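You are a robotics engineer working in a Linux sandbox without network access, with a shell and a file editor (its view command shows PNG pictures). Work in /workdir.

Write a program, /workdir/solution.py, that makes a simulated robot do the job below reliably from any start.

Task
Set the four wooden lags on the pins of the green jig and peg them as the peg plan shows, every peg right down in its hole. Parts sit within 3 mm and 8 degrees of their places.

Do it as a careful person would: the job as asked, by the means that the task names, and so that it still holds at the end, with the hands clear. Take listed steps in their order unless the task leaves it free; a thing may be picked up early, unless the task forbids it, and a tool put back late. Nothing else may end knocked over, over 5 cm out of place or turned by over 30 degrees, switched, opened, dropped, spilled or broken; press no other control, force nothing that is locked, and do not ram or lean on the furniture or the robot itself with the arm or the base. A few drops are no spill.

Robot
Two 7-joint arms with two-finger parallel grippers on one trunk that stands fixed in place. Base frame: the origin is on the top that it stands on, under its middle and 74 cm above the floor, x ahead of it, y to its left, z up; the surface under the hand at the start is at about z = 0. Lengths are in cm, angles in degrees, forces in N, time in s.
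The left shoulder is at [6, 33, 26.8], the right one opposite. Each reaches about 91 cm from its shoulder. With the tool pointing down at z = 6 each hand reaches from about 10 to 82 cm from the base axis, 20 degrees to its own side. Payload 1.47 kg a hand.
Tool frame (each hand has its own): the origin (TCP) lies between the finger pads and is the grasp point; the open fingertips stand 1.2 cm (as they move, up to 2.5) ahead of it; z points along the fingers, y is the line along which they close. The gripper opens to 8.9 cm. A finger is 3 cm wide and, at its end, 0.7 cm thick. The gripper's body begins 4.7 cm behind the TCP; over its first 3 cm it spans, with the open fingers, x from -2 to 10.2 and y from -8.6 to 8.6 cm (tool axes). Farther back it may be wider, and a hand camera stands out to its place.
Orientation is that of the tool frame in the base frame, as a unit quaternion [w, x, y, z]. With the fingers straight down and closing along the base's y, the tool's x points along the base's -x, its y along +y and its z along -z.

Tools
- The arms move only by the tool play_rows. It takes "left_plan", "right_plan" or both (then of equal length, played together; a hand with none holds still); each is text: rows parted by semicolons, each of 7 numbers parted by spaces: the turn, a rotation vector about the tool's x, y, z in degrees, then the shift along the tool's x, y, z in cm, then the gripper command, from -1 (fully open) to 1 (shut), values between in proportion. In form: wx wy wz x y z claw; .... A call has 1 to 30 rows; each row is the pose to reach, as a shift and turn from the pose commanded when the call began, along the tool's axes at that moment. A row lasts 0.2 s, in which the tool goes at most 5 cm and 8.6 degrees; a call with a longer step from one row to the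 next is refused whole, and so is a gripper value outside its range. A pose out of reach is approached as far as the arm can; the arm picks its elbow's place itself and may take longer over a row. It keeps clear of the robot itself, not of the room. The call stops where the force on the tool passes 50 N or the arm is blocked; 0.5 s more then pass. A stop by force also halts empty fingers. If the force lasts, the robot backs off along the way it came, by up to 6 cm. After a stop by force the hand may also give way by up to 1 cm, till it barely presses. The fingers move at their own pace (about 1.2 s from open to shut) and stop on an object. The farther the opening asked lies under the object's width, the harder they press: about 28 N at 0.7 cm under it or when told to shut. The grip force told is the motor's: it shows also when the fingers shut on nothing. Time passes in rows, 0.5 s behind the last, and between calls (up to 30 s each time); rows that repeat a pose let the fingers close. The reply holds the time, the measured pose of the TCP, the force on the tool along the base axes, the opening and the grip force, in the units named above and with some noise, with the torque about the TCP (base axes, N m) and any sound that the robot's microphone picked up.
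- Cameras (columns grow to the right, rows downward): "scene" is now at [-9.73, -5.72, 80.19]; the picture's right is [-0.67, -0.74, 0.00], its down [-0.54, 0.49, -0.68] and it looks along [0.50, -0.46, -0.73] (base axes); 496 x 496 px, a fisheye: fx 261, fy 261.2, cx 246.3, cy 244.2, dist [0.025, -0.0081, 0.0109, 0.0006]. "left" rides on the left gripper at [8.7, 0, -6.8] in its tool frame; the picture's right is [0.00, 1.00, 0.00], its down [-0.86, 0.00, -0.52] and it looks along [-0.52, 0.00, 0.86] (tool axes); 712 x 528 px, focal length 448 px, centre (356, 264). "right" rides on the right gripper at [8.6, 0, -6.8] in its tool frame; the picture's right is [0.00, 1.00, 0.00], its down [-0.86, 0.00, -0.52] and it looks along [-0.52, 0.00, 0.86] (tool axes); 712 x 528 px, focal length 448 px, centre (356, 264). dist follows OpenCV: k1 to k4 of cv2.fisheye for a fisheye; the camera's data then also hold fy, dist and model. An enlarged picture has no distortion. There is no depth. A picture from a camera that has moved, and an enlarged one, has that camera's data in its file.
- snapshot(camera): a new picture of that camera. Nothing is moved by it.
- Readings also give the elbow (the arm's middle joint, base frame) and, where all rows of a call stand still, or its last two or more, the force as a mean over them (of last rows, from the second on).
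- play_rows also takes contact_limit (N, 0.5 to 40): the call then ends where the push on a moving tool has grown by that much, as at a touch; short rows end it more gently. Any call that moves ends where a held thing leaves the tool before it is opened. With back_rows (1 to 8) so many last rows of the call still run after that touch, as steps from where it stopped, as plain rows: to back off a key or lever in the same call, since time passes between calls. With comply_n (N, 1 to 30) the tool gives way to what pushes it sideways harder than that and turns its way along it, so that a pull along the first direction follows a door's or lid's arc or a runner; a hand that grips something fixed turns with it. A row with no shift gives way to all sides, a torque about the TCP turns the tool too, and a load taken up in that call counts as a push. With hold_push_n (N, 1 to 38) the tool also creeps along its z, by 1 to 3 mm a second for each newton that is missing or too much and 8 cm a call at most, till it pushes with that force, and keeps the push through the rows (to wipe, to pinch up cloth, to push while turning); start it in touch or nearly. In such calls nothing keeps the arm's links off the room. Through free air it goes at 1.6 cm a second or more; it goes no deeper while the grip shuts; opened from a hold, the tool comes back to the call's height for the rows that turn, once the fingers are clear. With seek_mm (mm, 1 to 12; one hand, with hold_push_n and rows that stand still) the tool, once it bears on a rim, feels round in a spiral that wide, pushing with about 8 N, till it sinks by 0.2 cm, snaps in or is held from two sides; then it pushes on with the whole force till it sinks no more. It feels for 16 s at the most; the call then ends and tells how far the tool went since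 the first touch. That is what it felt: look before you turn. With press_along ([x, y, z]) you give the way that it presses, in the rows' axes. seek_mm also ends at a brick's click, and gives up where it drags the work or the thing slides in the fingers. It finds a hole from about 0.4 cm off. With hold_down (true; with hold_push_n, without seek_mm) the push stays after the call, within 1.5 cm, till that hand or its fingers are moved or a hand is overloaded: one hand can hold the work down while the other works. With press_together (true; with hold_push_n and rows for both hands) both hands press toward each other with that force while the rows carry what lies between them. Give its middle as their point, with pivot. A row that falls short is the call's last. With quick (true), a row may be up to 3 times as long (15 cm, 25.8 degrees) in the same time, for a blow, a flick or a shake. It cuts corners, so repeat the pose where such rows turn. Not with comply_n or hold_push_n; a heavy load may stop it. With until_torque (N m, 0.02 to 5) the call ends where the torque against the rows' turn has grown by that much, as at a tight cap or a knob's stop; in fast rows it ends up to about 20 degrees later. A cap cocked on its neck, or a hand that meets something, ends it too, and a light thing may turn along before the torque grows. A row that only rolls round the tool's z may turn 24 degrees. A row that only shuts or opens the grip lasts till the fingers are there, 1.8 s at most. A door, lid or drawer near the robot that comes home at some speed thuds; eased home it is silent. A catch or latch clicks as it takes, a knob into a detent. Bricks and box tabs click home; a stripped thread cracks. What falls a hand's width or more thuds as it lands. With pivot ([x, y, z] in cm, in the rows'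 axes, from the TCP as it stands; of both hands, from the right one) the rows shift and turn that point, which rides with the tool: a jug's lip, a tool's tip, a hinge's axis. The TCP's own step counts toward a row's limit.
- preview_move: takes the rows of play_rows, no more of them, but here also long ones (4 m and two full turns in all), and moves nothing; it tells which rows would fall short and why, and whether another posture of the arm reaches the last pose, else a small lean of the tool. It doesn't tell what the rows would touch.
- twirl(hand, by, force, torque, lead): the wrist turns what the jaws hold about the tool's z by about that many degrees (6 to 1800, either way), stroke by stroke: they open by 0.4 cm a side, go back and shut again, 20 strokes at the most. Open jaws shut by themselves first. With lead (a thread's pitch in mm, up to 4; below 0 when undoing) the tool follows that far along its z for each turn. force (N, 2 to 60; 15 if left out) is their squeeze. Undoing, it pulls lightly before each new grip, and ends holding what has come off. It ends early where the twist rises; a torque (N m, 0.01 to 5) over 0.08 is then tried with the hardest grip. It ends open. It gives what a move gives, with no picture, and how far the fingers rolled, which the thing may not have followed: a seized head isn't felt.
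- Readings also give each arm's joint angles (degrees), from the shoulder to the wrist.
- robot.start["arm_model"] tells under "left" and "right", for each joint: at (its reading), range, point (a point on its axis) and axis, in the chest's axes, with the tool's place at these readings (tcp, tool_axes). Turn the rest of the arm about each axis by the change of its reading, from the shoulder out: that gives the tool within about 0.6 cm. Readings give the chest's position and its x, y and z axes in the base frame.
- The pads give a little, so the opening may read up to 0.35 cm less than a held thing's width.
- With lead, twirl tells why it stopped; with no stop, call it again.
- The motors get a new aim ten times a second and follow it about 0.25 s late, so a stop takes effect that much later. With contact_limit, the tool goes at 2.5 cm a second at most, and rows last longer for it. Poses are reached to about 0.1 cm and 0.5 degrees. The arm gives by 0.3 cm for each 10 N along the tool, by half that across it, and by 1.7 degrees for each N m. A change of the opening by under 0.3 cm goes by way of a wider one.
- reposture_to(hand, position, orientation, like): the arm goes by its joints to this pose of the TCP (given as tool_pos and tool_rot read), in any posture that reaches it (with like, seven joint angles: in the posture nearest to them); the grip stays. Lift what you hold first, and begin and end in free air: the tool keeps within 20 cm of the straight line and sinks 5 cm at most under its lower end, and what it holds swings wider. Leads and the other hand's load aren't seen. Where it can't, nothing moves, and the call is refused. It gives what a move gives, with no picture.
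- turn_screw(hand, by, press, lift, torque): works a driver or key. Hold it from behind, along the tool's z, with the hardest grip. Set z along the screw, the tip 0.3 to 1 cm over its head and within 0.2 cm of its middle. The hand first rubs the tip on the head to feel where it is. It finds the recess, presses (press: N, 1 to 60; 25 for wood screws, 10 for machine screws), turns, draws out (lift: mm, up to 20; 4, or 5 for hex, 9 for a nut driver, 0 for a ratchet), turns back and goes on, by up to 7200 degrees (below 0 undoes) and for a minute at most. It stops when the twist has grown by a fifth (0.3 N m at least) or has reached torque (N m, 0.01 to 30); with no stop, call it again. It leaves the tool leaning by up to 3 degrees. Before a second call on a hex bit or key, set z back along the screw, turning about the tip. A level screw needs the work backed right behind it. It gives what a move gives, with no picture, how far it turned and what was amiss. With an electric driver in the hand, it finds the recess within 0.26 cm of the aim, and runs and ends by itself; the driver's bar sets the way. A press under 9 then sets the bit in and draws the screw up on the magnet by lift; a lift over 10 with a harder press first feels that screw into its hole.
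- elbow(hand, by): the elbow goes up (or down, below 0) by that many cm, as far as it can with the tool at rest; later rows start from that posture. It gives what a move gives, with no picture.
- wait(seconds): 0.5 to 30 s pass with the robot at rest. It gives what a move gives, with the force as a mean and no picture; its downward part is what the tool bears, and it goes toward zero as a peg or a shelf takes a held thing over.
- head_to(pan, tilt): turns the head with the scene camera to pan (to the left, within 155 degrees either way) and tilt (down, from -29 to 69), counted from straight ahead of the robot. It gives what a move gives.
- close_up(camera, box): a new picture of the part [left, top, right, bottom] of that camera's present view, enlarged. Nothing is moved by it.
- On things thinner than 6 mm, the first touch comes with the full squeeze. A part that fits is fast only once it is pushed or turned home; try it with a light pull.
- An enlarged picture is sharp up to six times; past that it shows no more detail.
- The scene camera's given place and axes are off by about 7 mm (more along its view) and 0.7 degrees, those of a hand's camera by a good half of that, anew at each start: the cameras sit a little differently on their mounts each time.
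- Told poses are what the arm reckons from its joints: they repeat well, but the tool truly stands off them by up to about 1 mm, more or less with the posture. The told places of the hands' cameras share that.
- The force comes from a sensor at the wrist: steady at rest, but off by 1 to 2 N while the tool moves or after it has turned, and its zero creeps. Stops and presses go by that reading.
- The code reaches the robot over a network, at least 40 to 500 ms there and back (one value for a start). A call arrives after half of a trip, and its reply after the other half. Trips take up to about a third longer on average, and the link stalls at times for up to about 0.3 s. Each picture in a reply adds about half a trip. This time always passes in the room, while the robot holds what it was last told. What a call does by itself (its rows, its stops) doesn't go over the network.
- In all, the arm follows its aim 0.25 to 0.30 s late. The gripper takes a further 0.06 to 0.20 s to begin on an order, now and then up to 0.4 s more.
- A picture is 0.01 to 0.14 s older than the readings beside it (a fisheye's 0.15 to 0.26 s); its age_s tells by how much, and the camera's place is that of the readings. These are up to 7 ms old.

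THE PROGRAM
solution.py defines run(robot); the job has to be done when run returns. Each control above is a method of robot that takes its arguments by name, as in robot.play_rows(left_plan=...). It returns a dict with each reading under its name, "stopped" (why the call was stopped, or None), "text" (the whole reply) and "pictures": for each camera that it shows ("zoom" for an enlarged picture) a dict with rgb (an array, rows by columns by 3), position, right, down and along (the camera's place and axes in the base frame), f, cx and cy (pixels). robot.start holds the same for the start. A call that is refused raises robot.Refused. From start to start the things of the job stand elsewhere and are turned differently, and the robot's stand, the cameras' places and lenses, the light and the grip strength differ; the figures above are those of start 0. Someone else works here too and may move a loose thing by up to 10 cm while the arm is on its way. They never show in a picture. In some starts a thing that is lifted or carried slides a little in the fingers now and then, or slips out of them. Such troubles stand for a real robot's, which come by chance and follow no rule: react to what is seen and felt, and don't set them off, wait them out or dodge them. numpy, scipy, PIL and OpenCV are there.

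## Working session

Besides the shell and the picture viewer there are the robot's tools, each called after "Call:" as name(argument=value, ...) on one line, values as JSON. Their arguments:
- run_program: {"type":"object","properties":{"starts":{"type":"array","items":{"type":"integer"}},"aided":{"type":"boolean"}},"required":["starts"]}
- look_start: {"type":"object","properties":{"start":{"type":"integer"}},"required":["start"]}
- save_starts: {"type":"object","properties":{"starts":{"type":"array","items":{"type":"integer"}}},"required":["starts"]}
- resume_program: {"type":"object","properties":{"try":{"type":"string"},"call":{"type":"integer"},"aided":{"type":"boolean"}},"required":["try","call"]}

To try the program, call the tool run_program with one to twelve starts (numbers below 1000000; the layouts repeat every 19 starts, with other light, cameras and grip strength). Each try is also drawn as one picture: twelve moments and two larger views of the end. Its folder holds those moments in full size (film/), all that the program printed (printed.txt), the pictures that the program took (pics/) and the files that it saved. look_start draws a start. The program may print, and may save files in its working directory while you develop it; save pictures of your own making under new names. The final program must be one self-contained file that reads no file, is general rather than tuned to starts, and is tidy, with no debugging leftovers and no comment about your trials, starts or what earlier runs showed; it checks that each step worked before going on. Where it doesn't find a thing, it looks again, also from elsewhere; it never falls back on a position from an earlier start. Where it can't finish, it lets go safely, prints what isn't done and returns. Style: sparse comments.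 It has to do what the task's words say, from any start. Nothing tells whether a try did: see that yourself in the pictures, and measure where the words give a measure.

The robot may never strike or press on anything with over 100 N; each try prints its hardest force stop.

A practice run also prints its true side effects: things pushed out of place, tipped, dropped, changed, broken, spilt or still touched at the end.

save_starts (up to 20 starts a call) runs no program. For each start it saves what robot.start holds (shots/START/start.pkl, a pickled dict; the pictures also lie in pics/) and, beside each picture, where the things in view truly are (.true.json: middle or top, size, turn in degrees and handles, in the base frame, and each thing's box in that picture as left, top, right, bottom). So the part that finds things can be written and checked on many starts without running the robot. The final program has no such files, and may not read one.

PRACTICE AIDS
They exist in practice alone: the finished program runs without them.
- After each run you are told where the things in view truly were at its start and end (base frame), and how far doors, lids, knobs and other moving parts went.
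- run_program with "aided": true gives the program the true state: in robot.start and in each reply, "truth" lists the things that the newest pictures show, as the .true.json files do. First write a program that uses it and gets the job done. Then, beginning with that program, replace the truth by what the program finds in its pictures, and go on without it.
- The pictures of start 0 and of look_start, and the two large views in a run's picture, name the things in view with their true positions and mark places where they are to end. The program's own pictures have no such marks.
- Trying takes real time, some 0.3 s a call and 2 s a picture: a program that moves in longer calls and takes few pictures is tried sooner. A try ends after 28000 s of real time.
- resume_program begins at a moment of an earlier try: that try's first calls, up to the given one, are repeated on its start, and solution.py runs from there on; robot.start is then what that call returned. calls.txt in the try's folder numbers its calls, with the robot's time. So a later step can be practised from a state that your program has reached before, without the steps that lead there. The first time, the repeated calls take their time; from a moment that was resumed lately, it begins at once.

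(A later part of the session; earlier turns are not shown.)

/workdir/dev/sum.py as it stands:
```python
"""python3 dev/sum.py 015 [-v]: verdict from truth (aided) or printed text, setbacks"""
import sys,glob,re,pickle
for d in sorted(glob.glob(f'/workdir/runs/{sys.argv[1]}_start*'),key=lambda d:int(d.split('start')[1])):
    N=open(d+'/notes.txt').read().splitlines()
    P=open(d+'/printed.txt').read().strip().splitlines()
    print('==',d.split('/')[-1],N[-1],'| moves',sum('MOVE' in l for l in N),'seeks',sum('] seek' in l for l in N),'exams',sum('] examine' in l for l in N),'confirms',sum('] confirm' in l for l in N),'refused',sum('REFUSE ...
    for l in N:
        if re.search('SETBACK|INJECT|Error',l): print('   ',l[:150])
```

Call:
run_program(starts=[1000,1001,1002,1003,1004,1005,1006,1007,1008,1009], aided=true)

```text
start 1000: the program ran to its end; ended at 789 s after 422 calls; force stops 0; side effects: none; picture: runs/034_start1000/film.png
truly, at the start (base frame, cm): dobby lag middle [10.0, -13.8, 0.7], turned -108.0 degrees; black peg middle [13.0, -60.5, 2.2], turned -90.0 degrees; black peg middle [13.0, -64.5, 2.2], turned -90.0 degrees; black peg middle [13.0, -68.5, 2.2], turned -90.0 degrees; red peg middle [29.0, -64.5, 2.2], turned -90.0 degrees; dobby lag middle [18.9, -18.0, 0.7], turned -92.0 degrees; black peg middle [17.0, -60.5, 2.2], turned -90.0 degrees; black peg middle [17.0, -64.5, 2.2], turned -90.0 degrees; black peg middle [17.0, -68.5, 2.2], turned -90.0 degrees; dobby lag middle [24.0, -16.5, 0.7], turned -90.0 degrees; black peg middle [21.0, -60.5, 2.2], turned -90.0 degrees; black peg middle [21.0, -64.5, 2.2], turned -90.0 degrees; black peg middle [21.0, -68.5, 2.2], turned -90.0 degrees; dobby lag middle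 [29.8, -12.0, 0.7], turned -92.0 degrees; black peg middle [25.0, -60.5, 2.2], turned -90.0 degrees; black peg middle [25.0, -64.5, 2.2], turned -90.0 degrees
truly, at the end (base frame, cm): dobby lag middle [20.9, -43.0, 2.3], turned 90.0 degrees; black peg middle [29.3, -47.6, 3.4], turned -48.0 degrees; black peg middle [20.9, -47.5, 3.4], turned -80.0 degrees; black peg middle [29.3, -43.1, 3.4], turned -70.0 degrees; red peg middle [16.7, -49.9, 3.4], turned -70.0 degrees; dobby lag middle [29.3, -43.1, 2.3], turned -90.0 degrees; black peg middle [20.8, -38.3, 3.4], turned -76.0 degrees; black peg middle [25.1, -40.6, 3.4], turned -60.0 degrees; black peg middle [29.4, -36.2, 3.4], turned -10.0 degrees; dobby lag middle [25.1, -43.0, 2.3], turned 90.0 degrees; black peg middle [16.7, -38.4, 3.4], turned -39.0 degrees; black peg middle [20.8, -40.7, 3.4], turned -20.0 degrees; black peg middle [25.1, -45.2, 3.4], turned -40.0 degrees; dobby lag middle [16.7, -43.0, 2.3], turned -90.0 degrees; black peg middle [16.7, -36.1, 3.4], turned -110.0 degrees; black peg middle [16.7, -45.3, 3.4], turned -110.0 degrees
truly, parts that move: mailer right front ear turns from 90 (shut) to 0 (open) degrees: -0 at the start, -0 to -0 on the way, -0 at the end; mailer right side turns from 90 (shut) to 0 (open) degrees: 0 at the start, 0 to 0 on the way, 0 at the end; mailer inner wall turns from 90 (shut) to 0 (open) degrees: 0 at the start, 0 to 0 on the way, 0 at the end; mailer wall top turns from 90 (shut) to 0 (open) degrees: -0 at the start, -0 to -0 on the way, -0 at the end; mailer front wall turns from 90 (shut) to 0 (open) degrees: -0 at the start, -0 to -0 on the way, -0 at the end
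Setback: the part slipped out of the fingers.
Setback: the part slipped out of the fingers.
Setback: the part slipped out of the fingers.
All lags are on their pins and pegged as the plan shows.

start 1001: the program ran to its end; ended at 1331 s after 666 calls; force stops 0; side effects: none; picture: runs/034_start1001/film.png
truly, at the start (base frame, cm): dobby lag middle [11.9, -7.8, 0.7], turned -101.0 degrees; black peg middle [13.0, -50.5, 2.2], turned -90.0 degrees; black peg middle [13.0, -54.5, 2.2], turned -90.0 degrees; black peg middle [13.0, -58.5, 2.2], turned -90.0 degrees; dobby lag middle [18.8, -7.6, 0.7], turned -89.0 degrees; black peg middle [17.0, -50.5, 2.2], turned -90.0 degrees; black peg middle [17.0, -54.5, 2.2], turned -90.0 degrees; black peg middle [17.0, -58.5, 2.2], turned -90.0 degrees; dobby lag middle [24.0, -5.2, 0.7], turned -91.0 degrees; black peg middle [21.0, -50.5, 2.2], turned -90.0 degrees; black peg middle [21.0, -54.5, 2.2], turned -90.0 degrees; black peg middle [21.0, -58.5, 2.2], turned -90.0 degrees; dobby lag middle [39.5, -5.7, 0.7], turned -124.0 degrees; black peg middle [25.0, -50.5, 2.2], turned -90.0 degrees; black peg middle [25.0, -54.5, 2.2], turned -90.0 degrees; black peg middle [25.0, -58.5, 2.2], turned -90.0 degrees
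truly, at the end (base frame, cm): dobby lag middle [29.3, -33.0, 2.3], turned 90.0 degrees; black peg middle [16.7, -26.1, 3.4], turned -10.0 degrees; black peg middle [25.1, -35.3, 3.4], turned -30.0 degrees; black peg middle [29.4, -26.1, 3.4], turned -12.0 degrees; red peg middle [16.7, -40.0, 3.4], turned -150.0 degrees; dobby lag middle [20.9, -32.9, 2.3], turned -90.0 degrees; black peg middle [16.7, -35.4, 3.4], turned -30.0 degrees; black peg middle [25.1, -33.0, 3.4], turned -50.0 degrees; black peg middle [29.3, -37.6, 3.4], turned -70.0 degrees; dobby lag middle [16.7, -33.0, 2.3], turned -90.0 degrees; black peg middle [20.9, -37.5, 3.4], turned -83.0 degrees; black peg middle [20.9, -28.3, 3.4], turned -50.0 degrees; black peg middle [29.3, -33.0, 3.4], turned -100.0 degrees; dobby lag middle [25.1, -33.0, 2.3], turned -90.0 degrees; black peg middle [16.7, -28.4, 3.4], turned -115.0 degrees; black peg middle [20.9, -30.6, 3.4], turned -30.0 degrees
truly, parts that move: mailer right front ear turns from 90 (shut) to 0 (open) degrees: -0 at the start, -0 to -0 on the way, -0 at the end; mailer right side turns from 90 (shut) to 0 (open) degrees: 0 at the start, 0 to 0 on the way, 0 at the end; mailer inner wall turns from 90 (shut) to 0 (open) degrees: 0 at the start, 0 to 0 on the way, 0 at the end; mailer wall top turns from 90 (shut) to 0 (open) degrees: -0 at the start, -0 to -0 on the way, -0 at the end
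Setback: the part slipped out of the fingers.
Setback: the fingers met something on their way down.
Setback: the part slipped out of the fingers.
Setback: the part slipped out of the fingers.
Setback: the part slipped out of the fingers.
Setback: the part slipped out of the fingers.
Setback: the part slipped out of the fingers.
All lags are on their pins and pegged as the plan shows.

start 1002: the program ran to its end; ended at 1118 s after 614 calls; force stops 0; side effects: none; picture: runs/034_start1002/film.png
truly, at the start (base frame, cm): dobby lag middle [11.2, -3.0, 0.7], turned 76.0 degrees; black peg middle [13.0, -50.5, 2.2], turned -90.0 degrees; black peg middle [13.0, -54.5, 2.2], turned -90.0 degrees; black peg middle [2.8, -57.6, 1.7], turned -83.0 degrees; red peg middle [29.0, -54.5, 2.2], turned -90.0 degrees; dobby lag middle [18.0, -6.5, 0.7], turned -90.0 degrees; black peg middle [17.0, -50.5, 2.2], turned -90.0 degrees; black peg middle [17.0, -54.5, 2.2], turned -90.0 degrees; black peg middle [17.0, -58.5, 2.2], turned -90.0 degrees; dobby lag middle [23.7, 0.3, 0.7], turned 94.0 degrees; black peg middle [21.0, -50.5, 2.2], turned -90.0 degrees; black peg middle [21.0, -54.5, 2.2], turned -90.0 degrees; black peg middle [21.0, -58.5, 2.2], turned -90.0 degrees; dobby lag middle [32.6, -2.6, 0.7], turned -110.0 degrees; black peg middle [25.0, -50.5, 2.2], turned -90.0 degrees; black peg middle [25.0, -54.5, 2.2], turned -90.0 degrees
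truly, at the end (base frame, cm): dobby lag middle [16.7, -33.0, 2.3], turned -90.0 degrees; dobby lag middle [29.3, -32.9, 2.3], turned -90.0 degrees; dobby lag middle [20.9, -32.9, 2.3], turned 90.0 degrees; dobby lag middle [25.1, -32.9, 2.3], turned -90.0 degrees; peg plan middle [44.8, -40.5, 13.3], turned -95.0 degrees
truly, parts that move: mailer right front ear turns from 90 (shut) to 0 (open) degrees: -0 at the start, -0 to -0 on the way, -0 at the end; mailer right side turns from 90 (shut) to 0 (open) degrees: 0 at the start, 0 to 0 on the way, 0 at the end; mailer inner wall turns from 90 (shut) to 0 (open) degrees: 0 at the start, 0 to 0 on the way, 0 at the end; mailer wall top turns from 90 (shut) to 0 (open) degrees: -0 at the start, -0 to -0 on the way, -0 at the end; mailer front wall turns from 90 (shut) to 0 (open) degrees: -0 at the start, -0 to -0 on the way, -0 at the end
Setback: the part slipped out of the fingers.
Setback: the part slipped out of the fingers.
Setback: the part slipped out of the fingers.
Not done: hole 1 of lag 4.

start 1003: the program ran to its end; ended at 1567 s after 886 calls; force stops 0; side effects: none; picture: runs/034_start1003/film.png
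truly, at the start (base frame, cm): dobby lag middle [9.1, -15.0, 0.7], turned -111.0 degrees; black peg middle [13.0, -60.5, 2.2], turned -90.0 degrees; black peg middle [13.0, -64.5, 2.2], turned -90.0 degrees; black peg middle [13.0, -68.5, 2.2], turned -90.0 degrees; red peg middle [29.0, -64.5, 2.2], turned -90.0 degrees; dobby lag middle [19.2, -16.0, 0.7], turned -92.0 degrees; black peg middle [17.0, -60.5, 2.2], turned -90.0 degrees; black peg middle [17.0, -64.5, 2.2], turned -90.0 degrees; black peg middle [17.0, -68.5, 2.2], turned -90.0 degrees; dobby lag middle [24.8, -17.5, 0.7], turned -89.0 degrees; black peg middle [22.8, -57.2, 1.7], turned 95.0 degrees; black peg middle [21.0, -64.5, 2.2], turned -90.0 degrees; black peg middle [21.0, -68.5, 2.2], turned -90.0 degrees; dobby lag middle [30.8, -18.3, 0.7], turned -88.0 degrees; black peg middle [25.0, -60.5, 2.2], turned -90.0 degrees; black peg middle [25.0, -64.5, 2.2], turned -90.0 degrees
truly, at the end (base frame, cm): dobby lag middle [25.1, -43.1, 2.3], turned 90.0 degrees; black peg middle [16.7, -38.3, 3.4], turned -40.0 degrees; black peg middle [20.9, -40.7, 3.4], turned 30.0 degrees; black peg middle [25.2, -45.4, 3.4], turned -50.0 degrees; red peg middle [16.7, -49.8, 3.4], turned -70.0 degrees; dobby lag middle [29.3, -43.0, 2.3], turned -90.0 degrees; black peg middle [29.4, -36.1, 3.4], turned 4.0 degrees; black peg middle [16.7, -45.2, 3.4], turned -80.0 degrees; black peg middle [25.2, -43.1, 3.4], turned -20.0 degrees; dobby lag middle [16.7, -43.0, 2.3], turned 90.0 degrees; black peg middle [29.4, -43.0, 3.4], turned 94.0 degrees; black peg middle [21.0, -38.4, 3.4], turned -80.0 degrees; black peg middle [21.0, -47.7, 3.4], turned -40.0 degrees; dobby lag middle [20.9, -43.1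, 2.3], turned 90.0 degrees; black peg middle [16.7, -36.0, 3.4], turned -110.0 degrees; black peg middle [29.4, -47.6, 3.4], turned 18.0 degrees
truly, parts that move: mailer right front ear turns from 90 (shut) to 0 (open) degrees: -0 at the start, -0 to -0 on the way, -0 at the end; mailer right side turns from 90 (shut) to 0 (open) degrees: 0 at the start, 0 to 0 on the way, 0 at the end; mailer inner wall turns from 90 (shut) to 0 (open) degrees: 0 at the start, 0 to 0 on the way, 0 at the end; mailer wall top turns from 90 (shut) to 0 (open) degrees: -0 at the start, -0 to -0 on the way, -0 at the end; mailer front wall turns from 90 (shut) to 0 (open) degrees: -0 at the start, -0 to -0 on the way, -0 at the end; mailer right back ear turns from 90 (shut) to 0 (open) degrees: 0 at the start, 0 to 0 on the way, 0 at the end; mailer right lid wing turns from 90 (shut) to 0 (open) degrees: 0 at the start, 0 to 0 on the way, 0 at the end
Setback: the part slipped out of the fingers.
Setback: the part slipped out of the fingers.
Setback: the part slipped out of the fingers.
All lags are on their pins and pegged as the plan shows.

start 1004: the program ran to its end; ended at 1870 s after 863 calls; force stops 0; side effects: none; picture: runs/034_start1004/film.png
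truly, at the start (base frame, cm): dobby lag middle [9.8, -16.9, 0.7], turned -89.0 degrees; black peg middle [13.0, -60.5, 2.2], turned -90.0 degrees; black peg middle [13.0, -64.5, 2.2], turned -90.0 degrees; black peg middle [13.0, -68.5, 2.2], turned -90.0 degrees; red peg middle [29.0, -64.5, 2.2], turned -90.0 degrees; dobby lag middle [15.8, -16.7, 0.7], turned -82.0 degrees; black peg middle [17.0, -60.5, 2.2], turned -90.0 degrees; black peg middle [17.0, -64.5, 2.2], turned -90.0 degrees; black peg middle [17.0, -68.5, 2.2], turned -90.0 degrees; dobby lag middle [24.3, -16.9, 0.7], turned -98.0 degrees; black peg middle [21.0, -60.5, 2.2], turned -90.0 degrees; black peg middle [21.0, -64.5, 2.2], turned -90.0 degrees; black peg middle [21.0, -68.5, 2.2], turned -90.0 degrees; dobby lag middle [31.2, -18.0, 0.7], turned -96.0 degrees; black peg middle [25.0, -60.5, 2.2], turned -90.0 degrees; black peg middle [25.0, -64.5, 2.2], turned -90.0 degrees
truly, at the end (base frame, cm): dobby lag middle [29.3, -43.0, 2.3], turned 90.0 degrees; black peg middle [16.6, -45.3, 3.4], turned -60.0 degrees; black peg middle [29.3, -36.1, 3.4], turned -32.0 degrees; black peg middle [25.1, -43.0, 3.4], turned -157.0 degrees; red peg middle [16.6, -49.9, 3.4], turned -70.0 degrees; dobby lag middle [25.1, -43.0, 2.3], turned 90.0 degrees; black peg middle [20.8, -38.5, 3.4], turned -60.0 degrees; black peg middle [20.8, -47.7, 3.4], turned -60.0 degrees; black peg middle [29.2, -47.6, 3.4], turned -101.0 degrees; dobby lag middle [20.9, -43.1, 2.3], turned 90.0 degrees; black peg middle [16.7, -38.4, 3.4], turned -70.0 degrees; black peg middle [20.9, -40.8, 3.4], turned -50.0 degrees; black peg middle [25.1, -40.7, 3.4], turned -1.0 degrees; dobby lag middle [16.7,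 -43.0, 2.3], turned -90.0 degrees; black peg middle [16.6, -36.1, 3.4], turned -20.0 degrees; black peg middle [25.1, -45.3, 3.4], turned -20.0 degrees
truly, parts that move: mailer right front ear turns from 90 (shut) to 0 (open) degrees: -0 at the start, -0 to -0 on the way, -0 at the end; mailer right side turns from 90 (shut) to 0 (open) degrees: 0 at the start, 0 to 0 on the way, 0 at the end; mailer inner wall turns from 90 (shut) to 0 (open) degrees: 0 at the start, 0 to 0 on the way, 0 at the end; mailer wall top turns from 90 (shut) to 0 (open) degrees: -0 at the start, -0 to -0 on the way, -0 at the end; mailer right back ear turns from 90 (shut) to 0 (open) degrees: 0 at the start, 0 to 0 on the way, 0 at the end
Setback: the part slipped out of the fingers.
Setback: the part slipped out of the fingers.
Setback: the part slipped out of the fingers.
Setback: the fingers met something on their way down.
Setback: the fingers met something on their way down.
Setback: the fingers met something on their way down.
Setback: the fingers met something on their way down.
Setback: the fingers did not close on the black peg.
Setback: the black peg does not seem to be in its place.
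Setback: the part slipped out of the fingers.
All lags are on their pins and pegged as the plan shows.

start 1005: the program ran to its end; ended at 794 s after 478 calls; force stops 0; side effects: none; picture: runs/034_start1005/film.png
truly, at the start (base frame, cm): dobby lag middle [7.6, -15.0, 0.7], turned -82.0 degrees; black peg middle [13.0, -50.5, 2.2], turned -90.0 degrees; black peg middle [13.0, -54.5, 2.2], turned -90.0 degrees; black peg middle [2.8, -58.3, 1.7], turned -152.0 degrees; red peg middle [29.0, -54.5, 2.2], turned -90.0 degrees; dobby lag middle [17.8, -7.7, 0.7], turned -88.0 degrees; black peg middle [17.0, -50.5, 2.2], turned -90.0 degrees; black peg middle [17.0, -54.5, 2.2], turned -90.0 degrees; black peg middle [17.0, -58.5, 2.2], turned -90.0 degrees; dobby lag middle [24.7, -4.4, 0.7], turned 91.0 degrees; black peg middle [21.0, -50.5, 2.2], turned -90.0 degrees; black peg middle [21.0, -54.5, 2.2], turned -90.0 degrees; black peg middle [21.0, -58.5, 2.2], turned -90.0 degrees; dobby lag middle [29.6, -7.1, 0.7], turned -88.0 degrees; black peg middle [25.0, -50.5, 2.2], turned -90.0 degrees; black peg middle [25.0, -54.5, 2.2], turned -90.0 degrees
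truly, at the end (base frame, cm): dobby lag middle [29.3, -33.0, 2.3], turned -90.0 degrees; black peg middle [20.9, -30.7, 3.4], turned -20.0 degrees; black peg middle [25.0, -30.6, 3.4], turned -20.0 degrees; black peg middle [16.7, -26.1, 3.4], turned -55.0 degrees; red peg middle [16.8, -40.0, 3.4], turned -50.0 degrees; dobby lag middle [20.9, -33.0, 2.3], turned -90.0 degrees; black peg middle [16.8, -28.5, 3.4], turned 20.0 degrees; black peg middle [25.0, -35.2, 3.4], turned -40.0 degrees; black peg middle [29.3, -26.1, 3.4], turned -10.0 degrees; dobby lag middle [16.7, -33.0, 2.3], turned 90.0 degrees; black peg middle [21.0, -28.4, 3.4], turned -140.0 degrees; black peg middle [25.1, -32.9, 3.4], turned -80.0 degrees; black peg middle [29.4, -37.5, 3.4], turned -110.0 degrees; dobby lag middle [25.0, -33.0, 2.3], turned -90.0 degrees; black peg middle [16.7, -35.3, 3.4], turned -130.0 degrees; black peg middle [21.0, -37.6, 3.4], turned -50.0 degrees
Setback: the lag is not where it was.
Setback: the part slipped out of the fingers.
Setback: the part slipped out of the fingers.
Setback: the part slipped out of the fingers.
All lags are on their pins and pegged as the plan shows.

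start 1006: the program ran to its end; ended at 755 s after 409 calls; force stops 0; side effects: none; picture: runs/034_start1006/film.png
truly, at the start (base frame, cm): dobby lag middle [10.3, -6.3, 0.7], turned -85.0 degrees; black peg middle [13.0, -50.5, 2.2], turned -90.0 degrees; black peg middle [13.0, -54.5, 2.2], turned -90.0 degrees; black peg middle [13.0, -58.5, 2.2], turned -90.0 degrees; red peg middle [29.0, -54.5, 2.2], turned -90.0 degrees; dobby lag middle [18.8, -4.3, 0.7], turned -88.0 degrees; black peg middle [17.0, -50.5, 2.2], turned -90.0 degrees; black peg middle [17.0, -54.5, 2.2], turned -90.0 degrees; black peg middle [17.0, -58.5, 2.2], turned -90.0 degrees; dobby lag middle [25.1, -3.9, 0.7], turned -90.0 degrees; black peg middle [21.0, -50.5, 2.2], turned -90.0 degrees; black peg middle [21.0, -54.5, 2.2], turned -90.0 degrees; black peg middle [21.0, -58.5, 2.2], turned -90.0 degrees; dobby lag middle [31.6, -2.3, 0.7], turned -92.0 degrees; black peg middle [25.0, -50.5, 2.2], turned -90.0 degrees; black peg middle [25.0, -54.5, 2.2], turned -90.0 degrees
truly, at the end (base frame, cm): dobby lag middle [25.1, -33.1, 2.3], turned -90.0 degrees; black peg middle [16.7, -26.1, 3.4], turned -40.0 degrees; black peg middle [25.1, -30.8, 3.4], turned -20.0 degrees; black peg middle [29.2, -26.1, 3.4], turned -40.0 degrees; red peg middle [16.6, -39.9, 3.4], turned -120.0 degrees; dobby lag middle [20.9, -33.0, 2.3], turned -90.0 degrees; black peg middle [20.9, -28.3, 3.4], turned 155.0 degrees; black peg middle [25.1, -33.0, 3.4], turned -30.0 degrees; black peg middle [29.2, -37.6, 3.4], turned -80.0 degrees; dobby lag middle [29.2, -33.0, 2.3], turned -90.0 degrees; black peg middle [16.7, -28.4, 3.4], turned -70.0 degrees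; black peg middle [20.9, -37.6, 3.4], turned -60.0 degrees; black peg middle [29.2, -32.9, 3.4], turned -60.0 degrees; dobby lag middle [16.7, -33.0, 2.3], turned -90.0 degrees; black peg middle [16.7, -35.3, 3.4], turned -120.0 degrees; black peg middle [20.9, -30.7, 3.4], turned 10.0 degrees
truly, parts that move: mailer right front ear turns from 90 (shut) to 0 (open) degrees: -0 at the start, -0 to -0 on the way, -0 at the end; mailer right side turns from 90 (shut) to 0 (open) degrees: 0 at the start, 0 to 0 on the way, 0 at the end
Setback: the part slipped out of the fingers.
Setback: the part slipped out of the fingers.
Setback: the part slipped out of the fingers.
All lags are on their pins and pegged as the plan shows.

start 1007: the program ran to its end; ended at 774 s after 392 calls; force stops 0; side effects: none; picture: runs/034_start1007/film.png
truly, at the start (base frame, cm): dobby lag middle [8.2, -15.8, 0.7], turned -84.0 degrees; black peg middle [13.0, -60.5, 2.2], turned -90.0 degrees; black peg middle [13.0, -64.5, 2.2], turned -90.0 degrees; black peg middle [13.0, -68.5, 2.2], turned -90.0 degrees; red peg middle [29.0, -64.5, 2.2], turned -90.0 degrees; dobby lag middle [18.1, -14.0, 0.7], turned -93.0 degrees; black peg middle [17.0, -60.5, 2.2], turned -90.0 degrees; black peg middle [17.0, -64.5, 2.2], turned -90.0 degrees; black peg middle [17.0, -68.5, 2.2], turned -90.0 degrees; dobby lag middle [25.7, -18.2, 0.7], turned -91.0 degrees; black peg middle [21.0, -60.5, 2.2], turned -90.0 degrees; black peg middle [21.0, -64.5, 2.2], turned -90.0 degrees; black peg middle [21.0, -68.5, 2.2], turned -90.0 degrees; dobby lag middle [33.9, -24.3, 0.7], turned -72.0 degrees; black peg middle [25.0, -60.5, 2.2], turned -90.0 degrees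; black peg middle [25.0, -64.5, 2.2], turned -90.0 degrees
truly, at the end (base frame, cm): dobby lag middle [29.3, -43.0, 2.3], turned -90.0 degrees; black peg middle [20.9, -38.3, 3.4], turned -9.0 degrees; black peg middle [25.0, -42.9, 3.4], turned -50.0 degrees; black peg middle [29.3, -47.6, 3.4], turned -90.0 degrees; red peg middle [16.7, -49.9, 3.4], turned 31.0 degrees; dobby lag middle [25.1, -42.9, 2.3], turned 90.0 degrees; black peg middle [16.7, -45.3, 3.4], turned -73.0 degrees; black peg middle [21.0, -47.5, 3.4], turned -80.0 degrees; black peg middle [29.3, -43.0, 3.4], turned -50.0 degrees; dobby lag middle [20.9, -43.0, 2.3], turned 90.0 degrees; black peg middle [16.7, -38.4, 3.4], turned -20.0 degrees; black peg middle [20.9, -40.6, 3.4], turned -40.0 degrees; black peg middle [25.0, -45.2, 3.4], turned -40.0 degrees; dobby lag middle [16.7, -43.0, 2.3], turned -90.0 degrees; black peg middle [16.7, -36.1, 3.4], turned -110.0 degrees; black peg middle [25.1, -40.6, 3.4], turned -60.0 degrees
truly, parts that move: mailer right front ear turns from 90 (shut) to 0 (open) degrees: -0 at the start, -0 to -0 on the way, -0 at the end; mailer right side turns from 90 (shut) to 0 (open) degrees: 0 at the start, 0 to 0 on the way, 0 at the end; mailer inner wall turns from 90 (shut) to 0 (open) degrees: 0 at the start, 0 to 0 on the way, 0 at the end; mailer wall top turns from 90 (shut) to 0 (open) degrees: -0 at the start, -0 to -0 on the way, -0 at the end; mailer front wall turns from 90 (shut) to 0 (open) degrees: -0 at the start, -0 to -0 on the way, -0 at the end
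Setback: the part slipped out of the fingers.
Setback: the part slipped out of the fingers.
Setback: the part slipped out of the fingers.
All lags are on their pins and pegged as the plan shows.

start 1008: the program ran to its end; ended at 4894 s after 2488 calls; force stops 0; side effects: none; picture: runs/034_start1008/film.png
truly, at the start (base frame, cm): dobby lag middle [11.2, -11.0, 0.7], turned -98.0 degrees; black peg middle [13.0, -50.5, 2.2], turned -90.0 degrees; black peg middle [13.0, -54.5, 2.2], turned -90.0 degrees; black peg middle [13.0, -58.5, 2.2], turned -90.0 degrees; red peg middle [29.0, -54.5, 2.2], turned -90.0 degrees; dobby lag middle [18.9, -6.2, 0.7], turned -87.0 degrees; black peg middle [17.0, -50.5, 2.2], turned -90.0 degrees; black peg middle [17.0, -54.5, 2.2], turned -90.0 degrees; black peg middle [17.0, -58.5, 2.2], turned -90.0 degrees; dobby lag middle [24.6, -4.2, 0.7], turned -89.0 degrees; black peg middle [21.0, -50.5, 2.2], turned -90.0 degrees; black peg middle [21.0, -54.5, 2.2], turned -90.0 degrees; black peg middle [21.0, -58.5, 2.2], turned -90.0 degrees; dobby lag middle [30.5, -5.8, 0.7], turned -94.0 degrees; black peg middle [25.0, -50.5, 2.2], turned -90.0 degrees; black peg middle [25.0, -54.5, 2.2], turned -90.0 degrees
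truly, at the end (base frame, cm): dobby lag middle [29.3, -33.0, 2.3], turned -90.0 degrees; red peg middle [16.7, -39.9, 3.4], turned -50.0 degrees; dobby lag middle [25.1, -33.0, 2.3], turned -90.0 degrees; black peg middle [16.7, -28.4, 3.4], turned 20.0 degrees; black peg middle [23.9, -47.0, 1.1], turned -70.0 degrees; dobby lag middle [20.9, -33.0, 2.3], turned -90.0 degrees; black peg middle [20.9, -30.7, 3.4], turned -36.0 degrees; black peg middle [25.1, -32.9, 3.4], turned -100.0 degrees; dobby lag middle [16.6, -33.0, 2.3], turned -90.0 degrees; black peg middle [16.6, -35.2, 3.4], turned -120.0 degrees; black peg middle [20.9, -37.6, 3.4], turned -91.0 degrees; black peg middle [25.2, -35.2, 3.4], turned -40.0 degrees; peg plan middle [49.1, -34.5, 13.3], turned -100.0 degrees
truly, parts that move: mailer right side turns from 90 (shut) to 0 (open) degrees: 0 at the start, 0 to 0 on the way, 0 at the end; mailer inner wall turns from 90 (shut) to 0 (open) degrees: 0 at the start, 0 to 0 on the way, 0 at the end; mailer wall top turns from 90 (shut) to 0 (open) degrees: -0 at the start, -0 to -0 on the way, -0 at the end; mailer front wall turns from 90 (shut) to 0 (open) degrees: -0 at the start, -0 to -0 on the way, -0 at the end; mailer right back ear turns from 90 (shut) to 0 (open) degrees: 0 at the start, 0 to 0 on the way, 0 at the end; mailer right lid wing turns from 90 (shut) to 0 (open) degrees: 0 at the start, 0 to 0 on the way, 0 at the end
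Setback: the part slipped out of the fingers.
Setback: the part slipped out of the fingers.
Setback: the part slipped out of the fingers.
Not done: hole 6 of lag 4.

start 1009: the program ran to its end; ended at 977 s after 540 calls; force stops 0; side effects: none; picture: runs/034_start1009/film.png
truly, at the start (base frame, cm): dobby lag middle [8.0, -5.2, 0.7], turned -94.0 degrees; black peg middle [13.0, -45.5, 2.2], turned -90.0 degrees; black peg middle [13.0, -49.5, 2.2], turned -90.0 degrees; black peg middle [13.0, -53.5, 2.2], turned -90.0 degrees; red peg middle [29.0, -49.5, 2.2], turned -90.0 degrees; dobby lag middle [18.1, -0.2, 0.7], turned -95.0 degrees; black peg middle [17.0, -45.5, 2.2], turned -90.0 degrees; black peg middle [17.0, -49.5, 2.2], turned -90.0 degrees; black peg middle [17.0, -53.5, 2.2], turned -90.0 degrees; dobby lag middle [23.9, -2.4, 0.7], turned -89.0 degrees; black peg middle [21.0, -45.5, 2.2], turned -90.0 degrees; black peg middle [21.0, -49.5, 2.2], turned -90.0 degrees; black peg middle [21.0, -53.5, 2.2], turned -90.0 degrees; dobby lag middle [29.5, 2.5, 0.7], turned -89.0 degrees; black peg middle [25.0, -45.5, 2.2], turned -90.0 degrees; black peg middle [25.0, -49.5, 2.2], turned -90.0 degrees
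truly, at the end (base frame, cm): dobby lag middle [29.3, -27.9, 2.3], turned -90.0 degrees; black peg middle [20.9, -25.6, 3.4], turned -59.0 degrees; black peg middle [25.1, -27.9, 3.4], turned -10.0 degrees; black peg middle [29.4, -21.0, 3.4], turned -30.0 degrees; red peg middle [16.7, -34.9, 3.4], turned -124.0 degrees; dobby lag middle [25.1, -27.9, 2.3], turned -90.0 degrees; black peg middle [20.8, -32.5, 3.4], turned -53.0 degrees; black peg middle [25.1, -30.2, 3.4], turned -30.0 degrees; black peg middle [29.3, -27.9, 3.4], turned -10.0 degrees; dobby lag middle [20.9, -27.9, 2.3], turned -90.0 degrees; black peg middle [16.6, -23.4, 3.4], turned -79.0 degrees; black peg middle [16.6, -21.0, 3.4], turned -10.0 degrees; black peg middle [25.1, -25.6, 3.4], turned -40.0 degrees; dobby lag middle [16.7, -27.9, 2.3], turned -90.0 degrees; black peg middle [16.7, -30.2, 3.4], turned -123.0 degrees; black peg middle [20.9, -23.3, 3.4], turned -60.0 degrees
truly, parts that move: mailer right front ear turns from 90 (shut) to 0 (open) degrees: -0 at the start, -0 to -0 on the way, -0 at the end; mailer right side turns from 90 (shut) to 0 (open) degrees: 0 at the start, 0 to 0 on the way, 0 at the end
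Setback: the part slipped out of the fingers.
Setback: the part slipped out of the fingers.
Setback: the part slipped out of the fingers.
All lags are on their pins and pegged as the plan shows.
```

```bash
cd /workdir && python3 dev/sum.py 034 && wc -l dev/src/*.py && ls
```

```text
== 034_start1000 [788s c422 p113] END cpu 54.34 | moves 22 seeks 0 exams 4 confirms 1 refused 0 | All lags are on their pins and pegged as the plan shows.
    [170s c83 p26] INJECT lag [ 24.05 -22.12   9.92]
    [173s c85 p26] SETBACK the part slipped out of the fingers
    [304s c157 p45] INJECT peg [ 20.75 -49.09  11.31]
    [308s c159 p45] SETBACK the part slipped out of the fingers
    [435s c226 p65] INJECT peg [ 15.57 -55.12  11.23]
    [438s c228 p65] SETBACK the part slipped out of the fingers
== 034_start1001 [1330s c666 p208] END cpu 175.85 | moves 28 seeks 1 exams 16 confirms 6 refused 1 | All lags are on their pins and pegged as the plan shows.
    [94s c47 p16] INJECT lag [ 21.12 -21.02  10.51]
    [97s c49 p16] SETBACK the part slipped out of the fingers
    [323s c168 p59] SETBACK the fingers met something on their way down
    [362s c188 p66] SETBACK the part slipped out of the fingers
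    [429s c225 p77] INJECT peg [ 24.37 -43.37  10.61]
    [432s c227 p77] SETBACK the part slipped out of the fingers
    [570s c283 p98] SETBACK the part slipped out of the fingers
    [796s c388 p132] SETBACK the part slipped out of the fingers
    [1002s c473 p163] INJECT peg [ 21.32 -39.38  11.22]
    [1006s c475 p163] SETBACK the part slipped out of the fingers
== 034_start1002 [1117s c614 p214] END cpu 237.67 | moves 19 seeks 0 exams 36 confirms 1 refused 0 | Not done: hole 1 of lag 4.
    [124s c59 p22] INJECT lag [22.81  2.92 12.25]
    [127s c61 p22] SETBACK the part slipped out of the fingers
    [322s c173 p54] INJECT peg [ 22.78 -43.05  10.68]
    [325s c175 p54] SETBACK the part slipped out of the fingers
    [368s c199 p62] INJECT peg [ 25.59 -45.38   9.6 ]
    [370s c201 p62] SETBACK the part slipped out of the fingers
== 034_start1003 [1567s c886 p321] END cpu 408.44 | moves 22 seeks 0 exams 65 confirms 2 refused 1 | All lags are on their pins and pegged as the plan shows.
    [97s c53 p19] INJECT lag [ 20.71 -22.64  10.68]
    [100s c55 p19] SETBACK the part slipped out of the fingers
    [500s c269 p100] INJECT peg [ 18.06 -59.18  10.66]
    [503s c271 p100] SETBACK the part slipped out of the fingers
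    [723s c389 p146] INJECT peg [ 30.25 -43.03  11.71]
    [726s c391 p146] SETBACK the part slipped out of the fingers
== 034_start1004 [1869s c863 p262] END cpu 280.37 | moves 40 seeks 1 exams 21 confirms 3 refused 0 | All lags are on their pins and pegged as the plan shows.
    [108s c48 p16] INJECT lag [ 29.18 -39.76  17.03]
    [112s c50 p16] SETBACK the part slipped out of the fingers
    [541s c285 p73] INJECT peg [ 25.9  -57.22  11.58]
    [544s c287 p73] SETBACK the part slipped out of the fingers
    [594s c311 p81] INJECT peg [ 28.44 -51.32  10.83]
    [598s c313 p81] SETBACK the part slipped out of the fingers
    [808s c397 p109] SETBACK the fingers met something on their way down
    [894s c432 p124] SETBACK the fingers met something on their way down
    [976s c463 p137] SETBACK the fingers met something on their way down
    [1056s c494 p150] SETBACK the fingers met something on their way down
    [1140s c527 p163] SETBACK the fingers did not close on the black peg
    [1280s c586 p183] SETBACK the black peg does not seem to be in its place
    [1730s c798 p241] SETBACK the part slipped out of the fingers
== 034_start1005 [794s c478 p136] END cpu 104.62 | moves 23 seeks 0 exams 9 confirms 1 refused 0 | All lags are on their pins and pegged as the plan shows.
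    [81s c40 p17] SETBACK the lag is not where it was
    [143s c68 p27] INJECT lag [ 18.76 -20.54  12.51]
    [146s c70 p27] SETBACK the part slipped out of the fingers
    [343s c199 p65] INJECT peg [ 23.72 -37.01  10.55]
    [346s c201 p65] SETBACK the part slipped out of the fingers
    [463s c265 p85] INJECT peg [ 18.14 -25.22  10.52]
    [466s c267 p85] SETBACK the part slipped out of the fingers
== 034_start1006 [754s c409 p111] END cpu 65.99 | moves 21 seeks 1 exams 5 confirms 1 refused 0 | All lags are on their pins and pegged as the plan shows.
    [93s c46 p16] INJECT lag [ 25.03 -15.79  11.66]
    [96s c48 p16] SETBACK the part slipped out of the fingers
    [306s c172 p49] INJECT peg [ 20.47 -28.39  10.56]
    [309s c174 p49] SETBACK the part slipped out of the fingers
    [371s c206 p60] INJECT peg [ 21.12 -28.82  10.61]
    [374s c208 p60] SETBACK the part slipped out of the fingers
== 034_start1007 [773s c392 p104] END cpu 46.49 | moves 21 seeks 0 exams 3 confirms 1 refused 0 | All lags are on their pins and pegged as the plan shows.
    [182s c83 p26] INJECT lag [ 23.88 -22.87  10.64]
    [185s c85 p26] SETBACK the part slipped out of the fingers
    [326s c158 p45] INJECT peg [ 20.29 -51.48  11.27]
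    [329s c160 p45] SETBACK the part slipped out of the fingers
    [447s c226 p62] INJECT peg [ 19.14 -56.28  10.91]
    [451s c228 p62] SETBACK the part slipped out of the fingers
== 034_start1008 [4894s c2488 p1011] END cpu 1663.77 | moves 35 seeks 0 exams 279 confirms 1 refused 0 | Not done: hole 6 of lag 4.
    [126s c80 p26] INJECT lag [ 18.49 -14.92  12.58]
    [129s c82 p26] SETBACK the part slipped out of the fingers
    [207s c135 p41] INJECT peg [ 23.61 -38.96  10.68]
    [210s c137 p41] SETBACK the part slipped out of the fingers
    [636s c341 p114] INJECT peg [ 23.75 -45.63  10.72]
    [638s c343 p114] SETBACK the part slipped out of the fingers
== 034_start1009 [976s c540 p146] END cpu 110.11 | moves 28 seeks 0 exams 6 confirms 0 refused 0 | All lags are on their pins and pegged as the plan shows.
    [251s c151 p42] INJECT peg [ 22.02 -32.74  10.88]
    [254s c153 p42] SETBACK the part slipped out of the fingers
    [341s c194 p54] INJECT lag [24.17 -5.18 11.48]
    [344s c196 p54] SETBACK the part slipped out of the fingers
    [494s c275 p78] INJECT peg [ 16.46 -23.81  10.25]
    [497s c277 p78] SETBACK the part slipped out of the fingers
  204 dev/src/a_geo.py
  304 dev/src/b_arm.py
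  111 dev/src/c_eye.py
  101 dev/src/d_fit.py
  139 dev/src/e_parts.py
  397 dev/src/f_find.py
  262 dev/src/g_bench.py
  377 dev/src/h_job.py
 1895 total
dev
mont.py
pics
runs
shots
solution.py
start0
v
```

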